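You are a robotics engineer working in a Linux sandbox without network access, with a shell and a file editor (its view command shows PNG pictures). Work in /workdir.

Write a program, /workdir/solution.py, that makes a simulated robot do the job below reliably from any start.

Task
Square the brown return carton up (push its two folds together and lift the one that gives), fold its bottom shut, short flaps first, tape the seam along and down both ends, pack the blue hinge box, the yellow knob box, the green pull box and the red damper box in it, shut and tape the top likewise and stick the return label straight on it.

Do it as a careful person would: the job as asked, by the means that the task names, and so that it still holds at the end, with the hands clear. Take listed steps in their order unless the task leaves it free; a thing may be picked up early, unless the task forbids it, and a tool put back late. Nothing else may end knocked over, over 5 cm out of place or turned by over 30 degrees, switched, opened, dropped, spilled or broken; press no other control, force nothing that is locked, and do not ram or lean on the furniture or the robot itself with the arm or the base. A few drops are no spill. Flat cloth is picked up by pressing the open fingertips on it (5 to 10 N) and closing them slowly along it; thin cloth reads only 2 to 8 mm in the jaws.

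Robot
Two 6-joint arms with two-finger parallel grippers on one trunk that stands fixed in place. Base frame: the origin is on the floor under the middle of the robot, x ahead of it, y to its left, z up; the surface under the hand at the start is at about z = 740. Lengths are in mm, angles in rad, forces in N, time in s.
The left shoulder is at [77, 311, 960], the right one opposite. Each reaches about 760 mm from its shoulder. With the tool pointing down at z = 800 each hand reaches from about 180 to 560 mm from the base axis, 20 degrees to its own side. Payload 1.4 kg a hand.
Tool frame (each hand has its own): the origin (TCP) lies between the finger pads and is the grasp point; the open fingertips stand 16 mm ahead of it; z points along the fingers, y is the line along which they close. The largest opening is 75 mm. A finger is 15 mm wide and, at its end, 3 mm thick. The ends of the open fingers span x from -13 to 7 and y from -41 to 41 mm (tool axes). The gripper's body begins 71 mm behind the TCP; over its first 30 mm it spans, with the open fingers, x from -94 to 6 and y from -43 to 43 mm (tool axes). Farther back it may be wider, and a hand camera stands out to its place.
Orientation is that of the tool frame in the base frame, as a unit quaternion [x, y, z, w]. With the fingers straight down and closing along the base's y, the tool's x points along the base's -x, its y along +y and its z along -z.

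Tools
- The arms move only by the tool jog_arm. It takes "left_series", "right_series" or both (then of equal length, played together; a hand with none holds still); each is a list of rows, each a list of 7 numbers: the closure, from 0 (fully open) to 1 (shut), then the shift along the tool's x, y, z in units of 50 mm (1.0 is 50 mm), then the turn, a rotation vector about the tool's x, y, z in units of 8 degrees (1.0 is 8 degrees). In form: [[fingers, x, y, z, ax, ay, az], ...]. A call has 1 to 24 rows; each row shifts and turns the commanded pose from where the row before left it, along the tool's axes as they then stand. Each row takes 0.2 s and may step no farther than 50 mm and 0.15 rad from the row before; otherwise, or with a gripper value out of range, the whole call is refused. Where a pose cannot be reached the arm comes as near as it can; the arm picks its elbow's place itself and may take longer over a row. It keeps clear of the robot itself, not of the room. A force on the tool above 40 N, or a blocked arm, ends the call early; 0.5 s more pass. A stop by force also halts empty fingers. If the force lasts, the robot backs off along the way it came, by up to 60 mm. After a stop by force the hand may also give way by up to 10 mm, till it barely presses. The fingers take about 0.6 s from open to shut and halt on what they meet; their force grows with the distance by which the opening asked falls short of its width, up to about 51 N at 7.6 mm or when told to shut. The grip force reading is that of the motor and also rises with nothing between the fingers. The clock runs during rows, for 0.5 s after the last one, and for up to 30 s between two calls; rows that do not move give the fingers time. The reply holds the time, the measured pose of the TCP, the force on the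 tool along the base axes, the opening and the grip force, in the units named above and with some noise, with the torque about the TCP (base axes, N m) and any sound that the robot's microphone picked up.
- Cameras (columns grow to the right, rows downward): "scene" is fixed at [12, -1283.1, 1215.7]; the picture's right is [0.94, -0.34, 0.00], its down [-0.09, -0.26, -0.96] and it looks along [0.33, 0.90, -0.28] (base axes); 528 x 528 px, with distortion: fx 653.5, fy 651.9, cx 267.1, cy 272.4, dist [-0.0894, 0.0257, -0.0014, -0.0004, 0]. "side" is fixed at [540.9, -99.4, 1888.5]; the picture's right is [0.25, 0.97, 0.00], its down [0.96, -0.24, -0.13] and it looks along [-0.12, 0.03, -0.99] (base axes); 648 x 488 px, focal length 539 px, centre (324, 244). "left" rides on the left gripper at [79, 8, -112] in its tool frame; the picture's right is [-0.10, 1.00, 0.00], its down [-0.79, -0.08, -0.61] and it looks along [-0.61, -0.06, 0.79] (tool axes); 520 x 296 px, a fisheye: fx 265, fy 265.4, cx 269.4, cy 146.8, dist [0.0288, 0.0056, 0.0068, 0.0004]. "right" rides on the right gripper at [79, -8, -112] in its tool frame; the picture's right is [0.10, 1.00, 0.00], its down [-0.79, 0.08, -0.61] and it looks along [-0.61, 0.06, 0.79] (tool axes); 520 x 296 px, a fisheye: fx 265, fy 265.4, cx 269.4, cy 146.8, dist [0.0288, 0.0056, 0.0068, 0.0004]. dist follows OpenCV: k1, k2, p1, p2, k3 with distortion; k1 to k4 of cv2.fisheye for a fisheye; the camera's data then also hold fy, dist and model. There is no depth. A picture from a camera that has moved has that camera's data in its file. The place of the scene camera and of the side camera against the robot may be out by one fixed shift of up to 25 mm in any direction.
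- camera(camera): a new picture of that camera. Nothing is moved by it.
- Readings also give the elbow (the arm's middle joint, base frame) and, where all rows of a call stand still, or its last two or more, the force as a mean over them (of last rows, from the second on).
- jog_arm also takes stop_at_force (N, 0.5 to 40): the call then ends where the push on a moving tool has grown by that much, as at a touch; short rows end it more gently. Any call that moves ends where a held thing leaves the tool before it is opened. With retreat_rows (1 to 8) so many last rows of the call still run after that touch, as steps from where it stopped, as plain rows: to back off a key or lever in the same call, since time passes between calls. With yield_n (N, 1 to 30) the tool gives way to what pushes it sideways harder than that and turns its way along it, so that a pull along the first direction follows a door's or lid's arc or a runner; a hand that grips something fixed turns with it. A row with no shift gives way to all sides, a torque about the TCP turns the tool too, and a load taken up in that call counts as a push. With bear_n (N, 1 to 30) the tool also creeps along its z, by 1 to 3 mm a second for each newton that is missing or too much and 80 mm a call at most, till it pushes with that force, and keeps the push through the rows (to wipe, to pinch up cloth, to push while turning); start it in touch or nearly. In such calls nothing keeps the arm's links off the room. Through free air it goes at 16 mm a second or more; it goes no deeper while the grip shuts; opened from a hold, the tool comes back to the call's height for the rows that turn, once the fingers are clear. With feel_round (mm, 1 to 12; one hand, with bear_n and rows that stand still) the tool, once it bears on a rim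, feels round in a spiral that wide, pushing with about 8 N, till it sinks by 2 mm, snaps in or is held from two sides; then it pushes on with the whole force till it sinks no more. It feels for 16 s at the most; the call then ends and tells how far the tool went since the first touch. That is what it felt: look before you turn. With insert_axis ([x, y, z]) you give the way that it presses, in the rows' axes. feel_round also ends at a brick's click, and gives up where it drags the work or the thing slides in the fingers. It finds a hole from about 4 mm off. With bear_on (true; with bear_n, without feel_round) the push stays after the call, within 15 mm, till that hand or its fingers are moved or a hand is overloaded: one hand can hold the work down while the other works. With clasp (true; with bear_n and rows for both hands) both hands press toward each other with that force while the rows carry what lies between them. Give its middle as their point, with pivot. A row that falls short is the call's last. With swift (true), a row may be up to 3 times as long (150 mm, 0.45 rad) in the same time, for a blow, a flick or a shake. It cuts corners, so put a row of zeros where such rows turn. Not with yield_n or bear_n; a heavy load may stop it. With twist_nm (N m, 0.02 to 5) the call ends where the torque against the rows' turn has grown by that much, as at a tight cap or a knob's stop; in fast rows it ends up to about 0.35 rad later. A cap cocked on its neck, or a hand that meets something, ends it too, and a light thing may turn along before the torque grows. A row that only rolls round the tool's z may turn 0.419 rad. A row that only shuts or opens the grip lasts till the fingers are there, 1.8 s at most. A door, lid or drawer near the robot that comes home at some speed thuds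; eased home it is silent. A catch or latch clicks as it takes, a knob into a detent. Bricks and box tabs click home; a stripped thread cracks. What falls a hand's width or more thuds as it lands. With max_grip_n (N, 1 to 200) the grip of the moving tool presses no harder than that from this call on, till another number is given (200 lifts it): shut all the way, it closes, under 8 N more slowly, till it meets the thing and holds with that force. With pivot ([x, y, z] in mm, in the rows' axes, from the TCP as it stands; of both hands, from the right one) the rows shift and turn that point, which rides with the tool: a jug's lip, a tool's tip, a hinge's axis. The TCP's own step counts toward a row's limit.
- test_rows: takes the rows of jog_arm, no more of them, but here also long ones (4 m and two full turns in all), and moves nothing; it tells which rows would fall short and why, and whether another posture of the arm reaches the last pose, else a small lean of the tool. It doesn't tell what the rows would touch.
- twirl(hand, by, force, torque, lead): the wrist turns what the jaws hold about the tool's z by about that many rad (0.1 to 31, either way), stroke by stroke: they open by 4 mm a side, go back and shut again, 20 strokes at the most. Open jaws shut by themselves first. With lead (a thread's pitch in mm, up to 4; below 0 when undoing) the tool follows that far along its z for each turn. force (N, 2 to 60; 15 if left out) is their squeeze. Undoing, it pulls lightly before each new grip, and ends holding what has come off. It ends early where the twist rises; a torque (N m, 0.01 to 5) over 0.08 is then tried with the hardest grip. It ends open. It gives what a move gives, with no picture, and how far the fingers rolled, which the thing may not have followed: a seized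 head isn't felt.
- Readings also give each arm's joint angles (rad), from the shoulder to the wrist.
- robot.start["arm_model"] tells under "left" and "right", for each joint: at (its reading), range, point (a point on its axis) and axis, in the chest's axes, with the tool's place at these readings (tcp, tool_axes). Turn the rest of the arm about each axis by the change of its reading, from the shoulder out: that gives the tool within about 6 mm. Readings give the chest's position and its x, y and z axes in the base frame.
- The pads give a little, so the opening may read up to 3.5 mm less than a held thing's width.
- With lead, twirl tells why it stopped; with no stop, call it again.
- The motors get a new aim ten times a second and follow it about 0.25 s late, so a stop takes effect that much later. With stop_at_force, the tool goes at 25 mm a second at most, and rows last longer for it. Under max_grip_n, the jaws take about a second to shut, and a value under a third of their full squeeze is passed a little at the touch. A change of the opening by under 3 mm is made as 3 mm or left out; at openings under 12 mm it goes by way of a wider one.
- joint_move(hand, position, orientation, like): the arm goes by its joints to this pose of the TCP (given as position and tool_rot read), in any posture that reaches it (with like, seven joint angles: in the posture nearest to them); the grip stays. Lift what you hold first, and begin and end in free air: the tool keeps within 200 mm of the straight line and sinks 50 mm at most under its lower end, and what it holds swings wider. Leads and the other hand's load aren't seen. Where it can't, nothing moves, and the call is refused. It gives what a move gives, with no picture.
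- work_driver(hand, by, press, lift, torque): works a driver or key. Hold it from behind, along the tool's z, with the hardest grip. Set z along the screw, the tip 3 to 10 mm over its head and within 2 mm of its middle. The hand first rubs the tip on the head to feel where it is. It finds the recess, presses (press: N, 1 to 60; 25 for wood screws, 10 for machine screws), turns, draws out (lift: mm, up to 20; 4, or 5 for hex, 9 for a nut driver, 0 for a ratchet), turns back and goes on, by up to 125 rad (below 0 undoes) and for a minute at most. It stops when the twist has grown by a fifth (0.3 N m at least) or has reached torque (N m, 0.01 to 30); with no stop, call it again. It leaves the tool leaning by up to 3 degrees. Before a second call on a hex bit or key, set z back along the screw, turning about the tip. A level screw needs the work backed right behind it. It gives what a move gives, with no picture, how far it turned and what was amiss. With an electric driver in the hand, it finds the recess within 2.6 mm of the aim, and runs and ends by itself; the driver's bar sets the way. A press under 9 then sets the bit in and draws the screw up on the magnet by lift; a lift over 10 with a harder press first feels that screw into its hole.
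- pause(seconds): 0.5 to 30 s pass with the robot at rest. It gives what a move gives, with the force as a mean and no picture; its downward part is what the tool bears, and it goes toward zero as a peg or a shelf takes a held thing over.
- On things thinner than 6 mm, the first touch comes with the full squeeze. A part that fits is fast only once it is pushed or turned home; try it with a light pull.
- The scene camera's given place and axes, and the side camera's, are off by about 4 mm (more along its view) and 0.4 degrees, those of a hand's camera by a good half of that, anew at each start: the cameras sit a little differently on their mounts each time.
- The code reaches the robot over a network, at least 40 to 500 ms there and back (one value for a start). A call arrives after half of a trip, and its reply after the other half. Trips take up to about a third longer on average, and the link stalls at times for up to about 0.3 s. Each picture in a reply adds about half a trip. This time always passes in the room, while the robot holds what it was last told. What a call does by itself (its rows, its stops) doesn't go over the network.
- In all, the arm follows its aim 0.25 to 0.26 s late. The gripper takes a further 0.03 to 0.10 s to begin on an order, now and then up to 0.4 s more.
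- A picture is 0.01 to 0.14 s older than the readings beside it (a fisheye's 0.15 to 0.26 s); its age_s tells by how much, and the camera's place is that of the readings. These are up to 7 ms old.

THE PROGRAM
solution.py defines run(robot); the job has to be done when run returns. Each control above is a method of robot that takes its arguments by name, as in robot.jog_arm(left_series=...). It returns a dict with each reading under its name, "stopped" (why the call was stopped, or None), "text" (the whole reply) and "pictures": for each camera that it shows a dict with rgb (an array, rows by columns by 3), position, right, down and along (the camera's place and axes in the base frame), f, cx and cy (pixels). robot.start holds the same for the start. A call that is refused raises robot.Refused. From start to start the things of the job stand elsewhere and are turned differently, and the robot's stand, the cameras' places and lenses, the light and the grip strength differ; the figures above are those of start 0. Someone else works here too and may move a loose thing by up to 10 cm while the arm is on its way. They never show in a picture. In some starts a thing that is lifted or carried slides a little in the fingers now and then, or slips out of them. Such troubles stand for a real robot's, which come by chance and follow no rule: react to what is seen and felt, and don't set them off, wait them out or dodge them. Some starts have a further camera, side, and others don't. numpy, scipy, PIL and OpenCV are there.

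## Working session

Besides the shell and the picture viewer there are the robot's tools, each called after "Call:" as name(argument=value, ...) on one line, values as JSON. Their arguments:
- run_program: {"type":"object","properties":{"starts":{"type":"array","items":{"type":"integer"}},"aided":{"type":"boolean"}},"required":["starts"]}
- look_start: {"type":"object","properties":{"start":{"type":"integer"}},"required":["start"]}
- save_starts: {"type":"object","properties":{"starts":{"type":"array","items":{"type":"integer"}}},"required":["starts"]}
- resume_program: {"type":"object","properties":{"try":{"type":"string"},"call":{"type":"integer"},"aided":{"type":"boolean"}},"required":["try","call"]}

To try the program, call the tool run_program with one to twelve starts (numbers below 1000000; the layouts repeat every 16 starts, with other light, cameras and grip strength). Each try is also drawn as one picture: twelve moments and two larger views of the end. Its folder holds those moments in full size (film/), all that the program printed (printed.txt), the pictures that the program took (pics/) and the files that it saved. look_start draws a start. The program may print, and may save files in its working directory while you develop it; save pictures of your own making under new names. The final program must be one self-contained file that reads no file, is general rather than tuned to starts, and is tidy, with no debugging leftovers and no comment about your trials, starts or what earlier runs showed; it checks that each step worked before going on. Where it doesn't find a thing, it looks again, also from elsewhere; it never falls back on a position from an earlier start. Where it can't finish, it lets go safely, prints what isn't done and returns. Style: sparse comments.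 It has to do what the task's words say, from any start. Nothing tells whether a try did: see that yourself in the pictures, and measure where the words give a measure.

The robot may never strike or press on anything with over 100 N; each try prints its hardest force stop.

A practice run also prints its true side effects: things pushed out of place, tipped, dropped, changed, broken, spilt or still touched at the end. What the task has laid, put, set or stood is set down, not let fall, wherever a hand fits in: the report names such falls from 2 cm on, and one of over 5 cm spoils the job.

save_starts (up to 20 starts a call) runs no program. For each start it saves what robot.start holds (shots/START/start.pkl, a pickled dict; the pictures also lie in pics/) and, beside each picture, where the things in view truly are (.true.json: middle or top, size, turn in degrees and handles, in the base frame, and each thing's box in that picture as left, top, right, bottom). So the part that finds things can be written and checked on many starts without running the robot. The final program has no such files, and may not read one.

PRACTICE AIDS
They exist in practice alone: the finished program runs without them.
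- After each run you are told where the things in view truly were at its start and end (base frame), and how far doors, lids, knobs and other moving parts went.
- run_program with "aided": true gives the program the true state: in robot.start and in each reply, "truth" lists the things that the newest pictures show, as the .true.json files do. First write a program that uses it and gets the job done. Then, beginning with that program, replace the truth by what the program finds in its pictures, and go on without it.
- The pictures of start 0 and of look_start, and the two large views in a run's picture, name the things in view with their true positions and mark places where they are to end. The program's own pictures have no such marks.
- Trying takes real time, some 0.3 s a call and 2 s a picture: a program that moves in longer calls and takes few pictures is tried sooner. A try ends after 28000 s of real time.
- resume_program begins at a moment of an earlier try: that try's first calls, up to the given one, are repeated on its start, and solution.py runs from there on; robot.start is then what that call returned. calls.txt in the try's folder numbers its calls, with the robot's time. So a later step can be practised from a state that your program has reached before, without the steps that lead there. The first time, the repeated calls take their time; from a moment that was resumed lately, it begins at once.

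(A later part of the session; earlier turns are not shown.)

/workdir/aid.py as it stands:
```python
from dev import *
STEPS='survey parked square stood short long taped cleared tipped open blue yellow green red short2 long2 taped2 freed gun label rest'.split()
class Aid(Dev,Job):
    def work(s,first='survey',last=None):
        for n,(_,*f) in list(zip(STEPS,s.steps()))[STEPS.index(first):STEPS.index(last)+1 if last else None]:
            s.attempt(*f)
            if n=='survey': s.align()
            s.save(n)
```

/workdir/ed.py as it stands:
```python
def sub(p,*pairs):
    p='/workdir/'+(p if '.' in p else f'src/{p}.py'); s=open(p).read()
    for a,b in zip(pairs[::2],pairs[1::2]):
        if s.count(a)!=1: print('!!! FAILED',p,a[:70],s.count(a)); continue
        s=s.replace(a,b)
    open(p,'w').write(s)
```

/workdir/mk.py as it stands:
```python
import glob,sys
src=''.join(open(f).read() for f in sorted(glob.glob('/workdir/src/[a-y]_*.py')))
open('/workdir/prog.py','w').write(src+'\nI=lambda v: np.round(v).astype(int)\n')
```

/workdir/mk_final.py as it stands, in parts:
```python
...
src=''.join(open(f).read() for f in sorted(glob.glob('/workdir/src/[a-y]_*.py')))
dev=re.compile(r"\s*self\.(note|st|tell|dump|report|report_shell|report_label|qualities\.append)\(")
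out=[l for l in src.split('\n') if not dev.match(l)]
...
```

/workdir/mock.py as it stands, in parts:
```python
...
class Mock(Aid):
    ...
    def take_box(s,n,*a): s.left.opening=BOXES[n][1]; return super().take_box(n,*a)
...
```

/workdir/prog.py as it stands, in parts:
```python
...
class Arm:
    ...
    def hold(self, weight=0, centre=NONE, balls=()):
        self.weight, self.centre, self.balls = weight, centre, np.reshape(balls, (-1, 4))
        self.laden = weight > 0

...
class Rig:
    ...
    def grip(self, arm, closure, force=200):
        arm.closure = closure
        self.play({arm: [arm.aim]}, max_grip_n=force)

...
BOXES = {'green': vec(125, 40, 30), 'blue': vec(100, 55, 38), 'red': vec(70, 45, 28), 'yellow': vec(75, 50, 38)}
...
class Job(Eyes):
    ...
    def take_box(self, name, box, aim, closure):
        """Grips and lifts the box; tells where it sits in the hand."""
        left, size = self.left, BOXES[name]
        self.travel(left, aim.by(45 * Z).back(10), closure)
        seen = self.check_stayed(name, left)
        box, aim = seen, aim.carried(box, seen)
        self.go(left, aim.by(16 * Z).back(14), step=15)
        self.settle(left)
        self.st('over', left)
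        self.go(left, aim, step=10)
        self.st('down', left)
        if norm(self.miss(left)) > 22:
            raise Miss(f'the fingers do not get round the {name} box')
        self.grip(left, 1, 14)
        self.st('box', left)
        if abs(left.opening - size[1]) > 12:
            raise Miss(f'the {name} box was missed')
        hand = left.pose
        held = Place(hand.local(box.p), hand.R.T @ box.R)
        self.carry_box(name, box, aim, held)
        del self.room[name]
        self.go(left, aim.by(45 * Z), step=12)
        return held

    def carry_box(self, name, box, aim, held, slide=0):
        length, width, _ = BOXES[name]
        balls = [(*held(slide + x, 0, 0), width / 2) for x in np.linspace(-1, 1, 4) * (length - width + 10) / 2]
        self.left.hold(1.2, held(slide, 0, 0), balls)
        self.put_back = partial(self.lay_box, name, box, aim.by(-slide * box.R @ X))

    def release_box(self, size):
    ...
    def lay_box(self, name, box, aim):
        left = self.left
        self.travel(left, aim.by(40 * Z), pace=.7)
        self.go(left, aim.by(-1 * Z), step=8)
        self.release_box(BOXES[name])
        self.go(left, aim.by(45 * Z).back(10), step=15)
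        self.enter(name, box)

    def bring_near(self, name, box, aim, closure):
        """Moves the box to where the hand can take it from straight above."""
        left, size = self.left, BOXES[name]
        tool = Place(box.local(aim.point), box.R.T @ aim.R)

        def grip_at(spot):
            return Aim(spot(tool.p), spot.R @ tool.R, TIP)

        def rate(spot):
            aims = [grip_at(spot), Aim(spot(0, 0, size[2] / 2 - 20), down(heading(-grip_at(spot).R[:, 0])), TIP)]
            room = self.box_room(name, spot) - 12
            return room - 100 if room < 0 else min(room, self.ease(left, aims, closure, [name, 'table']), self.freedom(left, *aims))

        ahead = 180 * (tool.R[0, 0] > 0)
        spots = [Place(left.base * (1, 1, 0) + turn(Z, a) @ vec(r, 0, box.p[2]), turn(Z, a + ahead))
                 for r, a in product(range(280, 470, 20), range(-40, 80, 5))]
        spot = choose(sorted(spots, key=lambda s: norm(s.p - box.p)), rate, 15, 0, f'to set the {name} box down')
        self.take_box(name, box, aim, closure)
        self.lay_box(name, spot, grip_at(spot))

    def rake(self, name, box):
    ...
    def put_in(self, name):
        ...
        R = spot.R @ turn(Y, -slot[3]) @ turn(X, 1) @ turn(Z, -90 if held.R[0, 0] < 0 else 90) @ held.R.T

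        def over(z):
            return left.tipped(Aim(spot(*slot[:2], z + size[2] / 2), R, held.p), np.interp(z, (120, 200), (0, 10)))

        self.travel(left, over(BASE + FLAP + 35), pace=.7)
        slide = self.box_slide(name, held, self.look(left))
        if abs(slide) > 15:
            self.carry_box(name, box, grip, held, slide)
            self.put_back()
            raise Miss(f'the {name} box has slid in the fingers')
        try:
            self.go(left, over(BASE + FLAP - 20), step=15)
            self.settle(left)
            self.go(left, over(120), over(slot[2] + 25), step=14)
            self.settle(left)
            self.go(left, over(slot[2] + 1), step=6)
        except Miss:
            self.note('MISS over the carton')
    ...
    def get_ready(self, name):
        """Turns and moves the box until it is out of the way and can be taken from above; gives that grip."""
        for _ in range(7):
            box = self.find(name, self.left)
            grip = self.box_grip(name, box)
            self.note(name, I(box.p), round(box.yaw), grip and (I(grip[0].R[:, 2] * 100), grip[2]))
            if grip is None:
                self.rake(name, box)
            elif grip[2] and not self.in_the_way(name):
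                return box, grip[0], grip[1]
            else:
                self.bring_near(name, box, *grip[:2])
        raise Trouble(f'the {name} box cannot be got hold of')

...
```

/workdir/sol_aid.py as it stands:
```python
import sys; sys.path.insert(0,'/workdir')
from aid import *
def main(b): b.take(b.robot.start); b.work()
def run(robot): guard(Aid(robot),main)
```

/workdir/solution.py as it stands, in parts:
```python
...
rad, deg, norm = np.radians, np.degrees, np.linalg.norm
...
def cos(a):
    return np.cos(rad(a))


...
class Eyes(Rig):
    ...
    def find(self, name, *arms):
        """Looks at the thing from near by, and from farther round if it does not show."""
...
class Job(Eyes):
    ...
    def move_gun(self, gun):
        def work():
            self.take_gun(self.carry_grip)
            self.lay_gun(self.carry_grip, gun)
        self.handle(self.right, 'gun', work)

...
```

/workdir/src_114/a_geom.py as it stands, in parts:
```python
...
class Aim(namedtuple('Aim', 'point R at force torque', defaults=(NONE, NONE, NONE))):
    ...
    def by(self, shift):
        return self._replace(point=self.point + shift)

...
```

```bash
cd /workdir; python3 - <<'E'
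from ed import sub
sub('j_pack','''        self.carry_box(name, box, aim, held)
        del self.room[name]
''','''        self.carry_box(size, held)
        self.put_back = partial(self.lay_box, name, box, aim)
        del self.room[name]
''','''    def carry_box(self, name, box, aim, held, slide=0):
        length, width, _ = BOXES[name]
        balls = [(*held(slide + x, 0, 0), width / 2) for x in np.linspace(-1, 1, 4) * (length - width + 10) / 2]
        self.left.hold(1.2, held(slide, 0, 0), balls)
        self.put_back = partial(self.lay_box, name, box, aim.by(-slide * box.R @ X))
''','''    def carry_box(self, size, held):
        balls = [(*held(x, 0, 0), size[1] / 2) for x in np.linspace(-1, 1, 4) * (size[0] - size[1] + 10) / 2]
        self.left.hold(1.2, held.p, balls)
''','''    def bring_near(self, name, box, aim, closure):
        """Moves the box to where the hand can take it from straight above."""
''','''    def handy_spot(self, name, box, aim, closure):
        """A free place where the hand can take the box from straight above, and the aim that lays it there."""
''','''        self.take_box(name, box, aim, closure)
        self.lay_box(name, spot, grip_at(spot))
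''','''        return spot, grip_at(spot)
''','''                self.bring_near(name, box, *grip[:2])
''','''                handy = self.handy_spot(name, box, *grip[:2])
                self.take_box(name, box, *grip[:2])
                self.lay_box(name, *handy)
''','''            self.carry_box(name, box, grip, held, slide)
            self.put_back()
''','''            self.carry_box(size, held._replace(p=held(slide, 0, 0)))
            self.lay_box(name, *self.handy_spot(name, box, grip.by(-slide * box.R @ X), closure))
''')
sub('mk_final.py','report_label|','report_label|report_slide|')
E
grep -n "bring_near" -r src mock.py dev.py; sed -n 76,176p src/a_geom.py | grep -n "class Place" -A22; grep -n "def choose" -A16 src/a_geom.py; python3 mk.py; cat mm; wc -l mock.py; grep -n "box_inside\|def look\|def check_stayed" mock.py
```

```text
2:class Place(namedtuple('Place', 'p R')):
3-    """A frame; calling it turns own coordinates into base coordinates."""
4-
5-    def __call__(self, *a):
6-        return self.p + np.asarray(a[0] if len(a) == 1 else a, float) @ self.R.T
7-
8-    def local(self, points):
9-        return (points - self.p) @ self.R
10-
11-    def block(self, low, high):
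12-        low, high = vec(*low), vec(*high)
13-        return Place(self((low + high) / 2), self.R), (high - low) / 2
14-
15-    @property
16-    def yaw(self):
17-        return heading(self.R[:, 0])
18-
19-
20-def place(x, y, z, yaw=0):
21-    return Place(vec(x, y, z), turn(Z, yaw))
22-
23-
24-def distance(points, block):
163:def choose(options, rate, enough, least, what):
164-    """The first option that is good enough, or else the best."""
165-    best, mark = None, least
166-    for option in options:
167-        value = rate(option)
168-        if value >= enough:
169-            return option
170-        if value > mark:
171-            best, mark = option, value
172-    if best is None:
173-        raise Trouble(f'no room or reach {what}')
174-    return best
175-
176-
#!/bin/bash
# mm first last layouts...
export OMP_NUM_THREADS=1 OPENBLAS_NUM_THREADS=1; a=$1; b=$2; shift 2; cd /workdir
echo $@ | tr ' ' '\n' | xargs -P2 -I{} sh -c "timeout 280 python3 mock.py $a $b {} > v/m{} 2>&1"; for l in $@; do cat v/m$l; done | sed 's/  */ /g; s/\[ /[/g'
66 mock.py
18:    def check_stayed(s,n,*a): return s.places[n]
52:    box_inside=lambda s,*a: True
```

```bash
cd /workdir; python3 - <<'E'
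from ed import sub
sub('mock.py',"    box_inside=lambda s,*a: True\n","""    box_inside=lambda s,*a: True
    def box_slide(s,name,*a):
        done=s.__dict__.setdefault('slid',set())
        if name in done: return 0
        done.add(name); return s.random.choice([-1,1])*s.random.uniform(.25,.49)*BOXES[name][0]
""")
E
sed -n 8,70p mock.py | cut -c1-220
```

```text
        fs=[f for f in sorted(glob.glob('runs/*/ck_survey.pkl')) if int(f.split('start')[1].split('/')[0])%16==lay]; f=f'v/ck{lay}.pkl'
        if not fs and not os.path.exists(f):
            arms,V,T,s0=pickle.load(open(f'runs/077_start{lay+16}/survey.pkl','rb'))
            for v in V: v.past_arms=v.free
            s.arms=s.left,s.right=arms; s.room['unseen']=[]; s.take_stock(V); pickle.dump({k:v for k,v in s.__dict__.items() if k!='robot'},open(f,'wb'))
        s.__dict__.update(pickle.load(open(fs[-1] if fs else f,'rb'))); s.T={}
    def note(s,*a):
        if s.verbose>1 or a[0] in os.environ.get('N','').split(','): print('  ',*a)
    def st(s,*a,**k): pass
    tell=save=dump=look=st
    def check_stayed(s,n,*a): return s.places[n]
    def hub(s): return np.ones(3,bool)
    def seize_gun(s,*g): s.right.opening=22; return super().seize_gun(*g)
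    def call(s,c,**a): s.t+=a.get('seconds',.3); return {}
    def flag(s,m):
        fr=[f for f in inspect.stack() if f.function not in ('flag','play','move','go','follow','grip','settle','roll','press','travel','route','rest')][0]
        m=f'{fr.function}:{fr.lineno} {m}'
        if m not in s.bad[-3:]: s.bad.append(m); s.verbose and print('  ',m)
    def play(s,paths,**o):
        n=max(map(len,paths.values())); s.t+=.2*n+.8*(n//24+1); worst={}
        for i in range(n):
            for arm,p in paths.items():
                a=arm.aim=p[min(i,len(p)-1)]; arm.aim_q=q=arm.joints(a); arm.told_q=q-arm.error(q); arm.told=Place(*arm.chain(arm.told_q,True)[:2]); arm.sent=arm.told
            for arm in paths:
                q=arm.aim_q; names=[k for k,b in s.room.items() for _ in b]+['shoulder','other']; g=s.gaps(arm,q); g[FINGER_ENDS]+=8
                if len(arm.balls): g[-len(arm.balls):,names.index('table')]+=40
                vals={'reach':(arm.leeway(q)-1,I(deg(q)))}
                for k in set(names)-{'carton','work',*([s.busy] if hasattr(s,'busy') else [])}: c=g[:,[n_==k for n_ in names]]; vals[k]=(c.min()-{'robot':4,'other':15}.get(k,0),c.min(1).argmin())
                for k,v in vals.items():
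                    if v[0]<worst.get((arm.name,k),(-.5,))[0]: worst[arm.name,k]=v
        if worst: s.flag(' '.join(f'{a[0]}/{k} {v[0]:.0f} {v[1]}' for (a,k),v in worst.items()))
    def route(s,arm,goal,skip):
        names=[k for k,b in s.room.items() if k not in skip for _ in b]+['shoulder','other']
        g=s.gaps(arm,np.array([arm.q,goal]),skip=skip)
        for e in (0,1):
            for j,k in enumerate(names):
                if g[e,:,j].min()<0: s.flag(f'travel {arm.name} {("starts","ends")[e]} in {k} {g[e,:,j].min():.0f} ball {g[e,:,j].argmin()}')
        return super().route(arm,goal,skip)
    def find(s,n,*arms): s.busy=n; s.rest(*arms); return s.places[n]
    lift_wall=lambda s,f,A,force: s.go(s.right,*[s.lifter(f,a,force=force) for a in A],step=8)
    def find_carton(s,st,*o):
        s.rest(*s.arms); s.shear=0; s.stance=st; s.longs,s.shorts=vec(*[st.longs[0]]*2),vec(*[st.shorts[0]]*2); s.views=[]
        s.carton_lies(s.carton,st.height) if st.lying else s.carton_stands(s.carton,st.height,FLAP*cos(min(st.longs[0],st.shorts[0]))+4)
    def tape_shown(s,h): return 1
    box_inside=lambda s,*a: True
    def box_slide(s,name,*a):
        done=s.__dict__.setdefault('slid',set())
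        if name in done: return 0
        done.add(name); return s.random.choice([-1,1])*s.random.uniform(.25,.49)*BOXES[name][0]
    def attempt(s,f,d=None): f()
    def pin_flat(s,*f):
        with suppress(Miss): super().pin_flat(*f)
    def find_label(s,v,spot,droop=0): return spot
    def pinch_flap(s,*a):
        r=super().pinch_flap(*a); r[0].opening=3; return r
    def take_box(s,n,*a): s.left.opening=BOXES[n][1]; return super().take_box(n,*a)
    def rake(s,n,b):
        super().rake(n,b); s.enter(n,Place(s.left.aim.point*(1,1,0)+b.p*Z-40*unit((b.p-s.left.base)*(1,1,0)),b.R))
if __name__=='__main__':
    for lay in map(int,sys.argv[3:]):
        print('layout',lay); m=Mock(lay); m.verbose=int(os.environ.get('V',1))
        try: m.work(sys.argv[1],sys.argv[2])
        except Trouble as e: print('   TROUBLE',e,[f.name for f in traceback.extract_tb(sys.exc_info()[2])][2:5])
```

```bash
cd /workdir; time ./mm parked red 0 5 8 10 | cut -c1-260 | tail -40
```

```text
layout 0
layout 5
layout 8
layout 10
real	0m15.553s
user	0m27.394s
sys	0m0.283s
```

```bash
cd /workdir; N=MISS ./mm parked red 0 | cut -c1-200; ./mm parked red 1 2 3 4 6 7 9 11 12 13 14 15 | cut -c1-200 | tail -40; cat src/i_tape.py
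```

```text
layout 0
 MISS the blue box has slid in the fingers
 MISS the yellow box has slid in the fingers
 MISS the green box has slid in the fingers
 MISS the red box has slid in the fingers
layout 1
layout 2
layout 3
layout 4
layout 6
layout 7
layout 9
layout 11
layout 12
layout 13
layout 14
layout 15
    # the tape gun

    def gun_ease(self, grip, *guns):
        return self.ease(self.right, [grip.on(gun).by(z * Z) for gun in guns for z in (0, 90)], .2, ['gun'], tips=False)

    def seize_gun(self, aim, force=200):
        right = self.right
        self.go(right, aim, step=15)
        self.settle(right)
        self.grip(right, 1, force)
        self.st('gun', right)
        if abs(right.opening - 22) > 5:
            raise Miss('the gun was missed')
        del self.room['gun']

    def overturn_gun(self, gun):
        """Lets the upturned gun swing loosely from its tail and lays it down on its other side."""
        right, angles = self.right, (0, *range(2, 83, 8), 90)

        def arc(spot, to_nose, low, high, drag):
            return [right.tipped(Aim(spot(153 - 283 * cos(a) + drag * a, -17, 283 * sin(a) + 22 * cos(a) - 29 + 28 * (a == 90)),
                                     down(spot.yaw + 180 * to_nose, np.interp(a, (0, 82), (low, high)))), a / 8) for a in angles]

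        def ease(aims):
            return min(self.ease(right, aims, .2, ['gun'], tips=False), self.freedom(right, aims[0]) + 10)

        options = [(to_nose, low, high + 20 * (not to_nose), drag)
                   for to_nose, low, high, drag in product((True, False), range(-10, 51, 10), (0, 10, 20), (-.3, -1.5))]
        to_nose, _, high, _ = option = choose(options, lambda option: ease(arc(gun, *option)), 10, -5, 'to lift the gun')
        up, lean = arc(gun, *option), high + (20 if to_nose else -20)
        below, blocks = -up[-1].R[2], self.blocks('gun') + self.room['robot']

        def rate(option):
            aims = arc(option[0], not to_nose, option[1], lean, .3)
            nose = aims[-1].point + aims[-1].R @ below * 250
            return min(ease(aims), self.inside_table(nose) - 25, *[distance(nose, block) - 45 for block in blocks])

        spots = [place(x, y, GUN_HEIGHT, yaw) for x, y, yaw in product(range(280, 640, 30), range(-550, -200, 30), range(0, 360, 15))]
        spots = [spot for spot in sorted(spots, key=lambda spot: norm(spot.p - self.gun_park.p)) if self.gun_room(spot) > 10]
        spot, low = choose(product(spots, (0, 20)), rate, 15, -10, 'to turn the gun over')
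        back = arc(spot, not to_nose, low, lean, .3)[::-1]
        self.note('overturn', option, I(spot.p), spot.yaw, low)

        def lay():
            self.travel(right, back[0], pace=.4)
            self.st('across', right); self.tell('red tape gun')
            self.grip(right, 1, 15)
            right.hold(GUN_WEIGHT - .5)
            self.go(right, *back[1:], step=10)
            self.st('back', right); self.tell('red tape gun')
            right.hold()
            self.grip(right, .2)
            self.go(right, back[-1].by(80 * Z), step=25)
            self.enter('gun', spot)

        self.travel(right, up[0].by(80 * Z), .2)
        self.seize_gun(up[0], 15)
        right.hold(GUN_WEIGHT - .5)
        self.put_back = lay
        self.go(right, *up[1:], step=12)
        self.grip(right, 1)
        self.st('up', right); self.tell('red tape gun')
        right.hold(GUN_WEIGHT, 125 * below, [(*way * below, 55) for way in (100, 170, 235)])
        lay()

    def lift_gun(self, grip, gun):
        right, aim = self.right, grip.on(gun)
        self.travel(right, aim.by(80 * Z), .2)
        self.check_stayed('gun', right)
        self.seize_gun(aim)
        hub = self.hub()
        right.hold(*grip.load)
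        self.put_back = partial(self.lay_gun, grip, gun)
        self.go(right, aim.by(90 * Z), step=12)
        return hub

    def take_gun(self, grip):
        """Lifts the gun; one that has come to lie awkwardly is first laid as it should."""
        for _ in range(3):
            gun = self.find('gun', self.right)
            if np.linalg.det(gun.R) < 0:
                self.overturn_gun(gun)
            elif self.gun_ease(grip, gun) > -12:
                return self.lift_gun(grip, gun)
            else:
                other = choose([GunGrip(-66, lean, to_nose) for lean in range(0, 51, 10) for to_nose in (False, True)],
                               lambda other: self.gun_ease(other, gun, self.gun_park), 12, -12, 'to take the gun')
                self.lift_gun(other, gun)
                self.lay_gun(other, self.gun_park)
        raise Trouble('the gun does not come to lie as it should')

    def hub(self):
        """Where the right camera sees the red hub of the held gun."""
        tone = self.look(self.right).tone[:100]
        return tone[..., 1] - tone[..., 2] > .4

    def lay_gun(self, grip, gun):
        right = self.right
        aim = grip.on(gun)
        self.travel(right, aim.by(90 * Z), pace=.7)
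        self.go(right, aim.by(12 * Z), step=20)
        self.go(right, aim.by(-2 * Z), step=4)
        right.hold()
        self.go(right, aim)
        self.grip(right, .2)
        self.go(right, aim.by(80 * Z), step=25)
        self.enter('gun', gun)

    def move_gun(self, gun):
        def work():
            self.take_gun(self.carry_grip)
            self.lay_gun(self.carry_grip, gun)
        self.handle(self.right, 'gun', work)

    def gun_room(self, gun, keep=()):
        """How freely the gun would lie there."""
        balls = gun(GUN_BALLS[:, :3])
        return min(min((distance(balls, b) - GUN_BALLS[:, 3]).min() for b in [*self.blocks('gun'), *keep]),
                   (self.inside_table(balls) + (30, 20, 10, 0, -10, -40, 0, 30, 60, 60)).min())

    def park_gun(self):
        """Lays the gun down turned, clear of the work, so that it can be taken with the camera toward its nose."""
        right = self.right
        self.gun_home = self.gun_home or self.places['gun']
        self.carry_grip = grip = choose([GunGrip(-66, lean, False) for lean in (10, 20, 30)],
                                        lambda g: self.gun_ease(g, self.gun_home), 12, -10, 'to take the gun')
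        self.tape_spot = choose(TAPE_SPOTS, lambda spot: distance(spot(0, -END - 20, 60), self.room['feeder'][0]), 45, 0, 'to tape')
        keep = [self.tape_spot.block((-105, -135, 0), (150, 260, 200))]

        def rate(gun):
            room = self.gun_room(gun, keep)
            aims = [g.on(gun).by(z * Z) for g in (grip, TAPING) for z in (0, 90)]
            return room - 100 if room < 0 else min(room, self.ease(right, aims, .2, ['gun', 'table']))

        spots = sorted(product(range(200, 560, 10), range(-640, -200, 20), (*range(-140, -20, 10), *range(40, 130, 10))),
                       key=lambda s: norm(vec(*s) - (330, -400, -80)))
        self.gun_park = choose((place(x, y, GUN_HEIGHT, yaw) for x, y, yaw in spots), rate, 18, 2, 'to lay the gun aside')
        self.note('park', self.gun_park.p, self.gun_park.yaw)
        self.move_gun(self.gun_park)

    def roll(self, top, *rows, hold=None):
        """Rolls through rows of y, z, steepness, facing and force; the left hand may hold against it. Tells where it ends."""
        paths = {self.right: [TAPING.rolling(top, *row) for row in ramp(*rows, step=(9, 7, 3, 30, 2.5))]}
        if hold:
            paths[self.left] = [hold.push(hold.force - .5 * aim.force) for aim in paths[self.right]]
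        self.follow(paths, free=True)
        self.note('roller', I(top.local(self.right.pose(TAPING.roller))), I(rows[-1]), self.right.pull, self.left.pull)
        return top.local(self.right.pose(TAPING.roller))

    def stand_for_tape(self, height):
        """At the left end the right arm is at full stretch and close to the trunk, so the carton's place matters."""
        def rate(spot, yaws=(-1.5, 1.5)):
            tops = [place(*spot(0, 0, height + CARD), spot.yaw + yaw) for yaw in yaws]
            return self.ease(self.right, [TAPING.rolling(top, END + 5, z, 5) for top in tops for z in (0, -LEG)], 1, ['carton'])

        spots = [place(*(self.tape_spot.p + (x, y, 0)), self.tape_spot.yaw + yaw)
                 for y, x, yaw in product((0, -8), (4, 10, 16, 22), (1, 2, 3))]
        goal = choose(spots, rate, 9, -np.inf, 'to tape')
        self.note('tape spot', I(goal.p), goal.yaw, round(rate(goal)), round(rate(self.carton, [0])))
        self.stand_at(goal, height, 1.3, lambda spot: rate(spot, [0]) > min(rate(goal), 9) - 4)

    def start_tape(self, height):
        """Takes the gun and holds the flaps shut."""
        left, right = self.arms
        self.stand_for_tape(height)
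        rim = self.rim(height)

        def raise_gun():
            hub = self.take_gun(TAPING)
            self.travel(right, TAPING.rolling(rim, -220, 200 - height, 70), pace=.7)
            change = (hub ^ self.hub()).sum() / (hub.sum() + 1)
            self.note('hub', hub.sum(), round(change, 2))
            if change > .2:
                self.put_back()
                raise Miss('the gun slid in the fingers')

        self.handle(right, 'gun', raise_gun)

        def flatten(z, force=0):
            return Aim(rim(0, 10, z), rim.R @ down(-90, 45), vec(4, 0, 16), -force * Z)

        self.travel(left, flatten(80), .25)
        self.go(left, flatten(40), flatten(25, 8), step=8)
        left.closure = .5
        self.go(left, flatten(CARD, 14), flatten(CARD, 18), step=6)
        self.st('flattened', left); self.tell('red tape gun')
        if self.miss(left)[2] < -14:
            self.go(left, flatten(CARD), flatten(80), step=10)
            self.put_back()
            self.fold_long(height)
            raise Trouble('the flaps do not go down')
        self.carton_stands(self.carton, height, CARD)
        top = Place(rim(0, 0, CARD), rim.R)
        self.travel(right, TAPING.rolling(top, -END - 25, -LEG + 30, 80), pace=.7)
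        return top

    def first_leg(self, top):
        """Rolls up the right end and hops round the corner in one stroke, since the arm is at its softest there."""
        right, y = self.right, 23 - HALF_L
        self.roll(top, (-END - 25, -LEG + 30, 80, -90, 0), (-END - 10, -LEG, 80, -90, 0), (-END - 3, -LEG, 80, -90, 0))
        stroke = [TAPING.rolling(top, *row) for row in ramp(
            (-END, -LEG, 80, -90, 0), (-END, -LEG, 80, -90, 6.5), (-END, -17, 80, -90, 6.5), (-END, -6, 80, -90, 1),
            (-END, 18, 80, -90, 0), (y, 18, 78, 0, 0), (y, 12, 78, 0, 6), step=(12, 8.5, 3, 90, 2.2))]
        self.play({right: [aim.push(aim.force + right.pull) for aim in stroke]})
        self.note('stroke', len(stroke), I(top.local(right.pose(TAPING.roller)))); self.tell()
        if self.roll(top, (y, 12, 78, 0, 6), (y, 12, 78, 0, 9))[2] < -8:
            raise Trouble('the roller slipped off the corner')
        self.roll(top, (y, 12, 78, 0, 9), (-70, 12, 70, 0, 12))

    def tape_seam(self, top):
        left = self.left
        self.go(left, left.aim.push(NONE), left.aim.push(NONE).by(top.R @ vec(0, 60, 40)))
        self.travel(left, ALOFT, 1)
        self.roll(top, (-70, 12, 70, 0, 12), (20, 12, 55, 0, 11), (HALF_L - 8, 12, 30, 0, 10), (HALF_L - 5, 12, 28, 0, 0),
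                  (END, 14, 20, 45, 0), (END + 5, 0, 15, 90, 0))

    def end_tape(self, top):
        """Tapes down the left end while the left hand holds the carton, and cuts."""
        left, right = self.arms

        def way(steep):
            return [TAPING.rolling(top, END, z, steep) for z in (-20, -LEG)]

        low = choose(range(0, 26, 5), lambda steep: self.ease(right, way(steep), skip=['carton']), 3, -8, 'to end the tape')
        self.roll(top, (END + 5, 0, 15, 90, 0), (END + 5, -20, low, 90, 0))
        holds = [Aim(top(18, y, 0), down(yaw, 32, -12), vec(3, 2, 16)) for y, yaw in product((10, -10), (-20, -5))]
        hold = choose(holds, lambda a: self.ease(left, [a, a.by(30 * Z)], 1, ['carton'], way(low)), 35, 10, 'to hold the carton')
        self.note('hold', top.local(hold.point), I(hold.R[:, 2] * 100))
        self.travel(left, hold.by(35 * Z))
        self.go(left, hold.by(3 * Z), step=12)
        self.follow({left: [hold.push(-force * Z) for force in (3, 7, 11, 11)]}, free=True)
        self.st('hold', left); self.tell('red tape gun'); self.call('camera', camera='scene')
        self.roll(top, (END + 5, -20, low, 90, 0), (END, -20, low, 90, 1), (END, -22, low, 90, 7),
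                  (END, -LEG, low, 90, 7), (END, -LEG, low, 90, 0), hold=hold.push(-11 * Z))
        self.st('hold', left); self.tell('red tape gun'); self.call('camera', camera='scene')
        self.go(left, hold, hold.by(35 * Z))
        self.travel(left, ALOFT)

    def cut_tape(self, top):
        self.go(self.right, TAPING.rolling(top, END + 6, -LEG, 30), TAPING.rolling(top, END + 25, -LEG + 10, 55),
                TAPING.rolling(top, END + 90, 30, 55), step=15, swing=5)

    def tape(self, height):
        top = self.start_tape(height)
        self.first_leg(top)
        self.tape_seam(top)
        self.end_tape(top)
        self.cut_tape(top)
        self.handle(self.right, 'gun', lambda: 'gun' in self.room or self.lay_gun(TAPING, self.gun_park))
        self.find_carton(Stance(height, *SHUT))

    def return_gun(self):
        self.move_gun(self.gun_home)
```

```bash
cd /workdir; grep -n "gun_home" -r src; cat src/k_label.py
```

```text
src/m_work.py:78:                    if self.gun_home and norm(self.places['gun'].p - self.gun_home.p) > 20:
src/k_label.py:24:        right, label, balls = self.right, self.fed_label(self.places['feeder']), self.gun_home(GUN_BALLS[:, :3])
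src/h_job.py:13:    stance = gun_home = None
src/i_tape.py:124:        self.gun_home = self.gun_home or self.places['gun']
src/i_tape.py:126:                                        lambda g: self.gun_ease(g, self.gun_home), 12, -10, 'to take the gun')
src/i_tape.py:253:        self.move_gun(self.gun_home)

    # the label

    @staticmethod
    def label_grip(label, slant, pitch=33, y=-42, z=0):
        return Aim(label(0, y, z), label.R @ turn(X, -pitch) @ turn(Z, 90 + slant) @ frame(X, Y), TIP)

    def peeling(self, label, slant, pitch):
        return [self.label_grip(label, slant, pitch, y, z) for y, z in ((-80, 3), (-42, 3), (-52, 10), (-75, 30), (-100, 95))]

    def laying(self, label, slant):
        return [self.label_grip(label, slant, 33, y, z) for y, z in ((-28, 90), (-15, 70), (-22, 55), (-30, 40), (-36, 22), (-39, 7))]

    @staticmethod
    def label_place(carton):
        return Place(carton(-33, 0, BASE + CARD), carton.R)

    @staticmethod
    def fed_label(feeder):
        return Place(feeder(0, -26, 75), feeder.R)

    def last_stand(self):
        """Slides the shut carton to where it is clear of the gun's place and the label can be laid."""
        right, label, balls = self.right, self.fed_label(self.places['feeder']), self.gun_home(GUN_BALLS[:, :3])
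        grips = sorted(product(range(-30, 51, 10), (25, 30, 35, 40)), key=lambda grip: abs(grip[0]) + 2 * grip[1])
        self.peel = choose(grips, lambda grip: self.ease(right, self.peeling(label, *grip), .6, ['feeder', 'gun', 'carton'],
                                                         tips=False), 10, -5, 'to take the label')

        def rate(spot):
            block = spot.block((-HALF_W, -HALF_L, 0), (HALF_W, HALF_L, BASE))
            return min((distance(balls, block) - GUN_BALLS[:, 3]).min() - 35, distance(label.p, block) - 150,
                       self.ease(right, self.laying(self.label_place(spot), self.peel[0]), 1, ['carton', 'gun']))

        spots = [place(430, y, TABLE, yaw) for yaw in (0, -10, -20) for y in range(-20, 161, 20)]
        spot = choose(spots, rate, 12, -20, 'for the carton')
        self.note('last stand', self.peel, I(spot.p), round(spot.yaw))
        self.stand_at(spot, BASE)

    def take_label(self):
        right = self.right
        feeder = self.find('feeder', right)
        label = self.find_label(self.views, self.fed_label(feeder))
        if label is None:
            raise Trouble('there is no label on the feeder')
        slant = self.peel[0]
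        pitch = choose(range(25, 46, 5), lambda pitch: self.ease(right, self.peeling(label, slant, pitch), .6, ['feeder'], tips=False),
                       10, -10, 'to take the label')
        aims = self.peeling(label, slant, pitch)
        self.travel(right, aims[0], .6)
        self.check_stayed('feeder', right)
        self.settle(right)
        self.go(right, aims[1], step=10)
        self.grip(right, 1)
        self.go(right, *aims[2:], step=8)
        hanging = Place(aims[-1].point, label.R @ turn(X, -pitch - 14))
        right.hold(balls=[(*right.pose.local(hanging(x, y, 0)), 20) for x, y in product((-22, 22), (10, 45, 85))])

    def lay_label(self):
        """Holds the label over its place, straightens it by the other hand's camera and lays it on, far end first."""
        left, right = self.arms
        spot = self.label_place(self.carton)
        aims = self.laying(spot, self.peel[0])
        self.travel(right, aims[0], pace=.6)
        self.settle(right)
        right.hold()
        for _ in range(3):
            self.room['label'] = [spot.block((-45, -50, 0), (45, 60, 105))]
            label = self.find_label(self.circle(left, spot(0, 0, 60), 4, 230, 320, 15), Place(spot(0, 0, 62), spot.R), 42)
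            del self.room['label']
            if label is None:
                raise Miss('the label was missed')
            skew = np.cross(label.R[:, 0], spot.R[:, 0])
            shift = (spot.p - aims[0].point - spin(skew) @ (label.p - aims[0].point)) * (1, 1, 0)
            aims = [aim._replace(point=aim.point + shift, R=spin(skew) @ aim.R) for aim in aims]
            self.go(right, aims[0], step=4, swing=1)
            self.settle(right)
            if norm(skew) < sin(4):
                break
        self.go(right, *aims[1:], step=6)
        self.tell('return label')
        tack = self.dabs(spot, [15], 1)[0]
        self.travel(left, tack.by(40 * Z), 1)
        self.go(left, tack.by(8 * Z), step=15)
        self.press(left, tack, 6)
        self.grip(right, .85)
        self.labelled = True
        self.go(right, *[aims[-1].by(spot.R @ vec(0, y, z)) for y, z in ((-23, 3), (-41, 13), (-50, 45))], step=5)
        self.go(left, tack, tack.by(12 * Z), step=8)
        self.tell('return label')

    def dabs(self, label, places, closure):
        """Aims for the left fingertips, side by side, at places along the label."""
        def way(lean):
            return [Aim(label(0, y, 0), label.R @ down(-90, lean), vec(4, 0, 16)) for y in places]

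        return choose(map(way, (25, 35, 15, 45)), lambda aims: self.ease(self.left, aims, closure, ['carton']),
                      12, -5, 'to press the label')

    def stick_label(self):
        left, right = self.arms
        if not self.labelled:
            self.handle(right, 'feeder', lambda: (self.take_label(), self.lay_label()))
        self.rest(right)
        spot = self.label_place(self.carton)
        dabs = self.dabs(spot, range(48, -49, -12), .4)
        self.travel(left, dabs[0].by(20 * Z), .4)
        self.go(left, *[aim for dab in dabs for aim in (dab.by(8 * Z), dab, dab.push(-11 * Z), dab, dab.by(8 * Z))], dabs[-1].by(40 * Z))
        self.find_carton(Stance(BASE, *SHUT))
        spot = self.label_place(self.carton)
        label = self.find_label(self.views, spot)
        self.tell('return label')
        if label is None or abs(wrap(label.yaw - spot.yaw)) > 6:
            raise Trouble('the label does not lie straight')
```

```bash
cd /workdir; python3 - <<'E'
from ed import sub
sub('i_tape','''        self.move_gun(self.gun_home)
''','''        self.move_gun(self.gun_home)

    def gun_is_back(self):
        gun, home = self.find('gun', self.right), self.gun_home
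        return norm(gun.p - home.p) < 22 and np.diag(home.R.T @ gun.R).min() > cos(15)
''')
sub('m_work',"('put the tape gun back', self.return_gun),","('put the tape gun back', self.return_gun, self.gun_is_back),")
E
python3 mk.py; ./mm parked rest 3 6 | cut -c1-200; cp sol_aid.py solution.py; df -h /workdir | tail -1
```

```text
layout 3
layout 6
/dev/vda        252G   23G   59G  28% /
```

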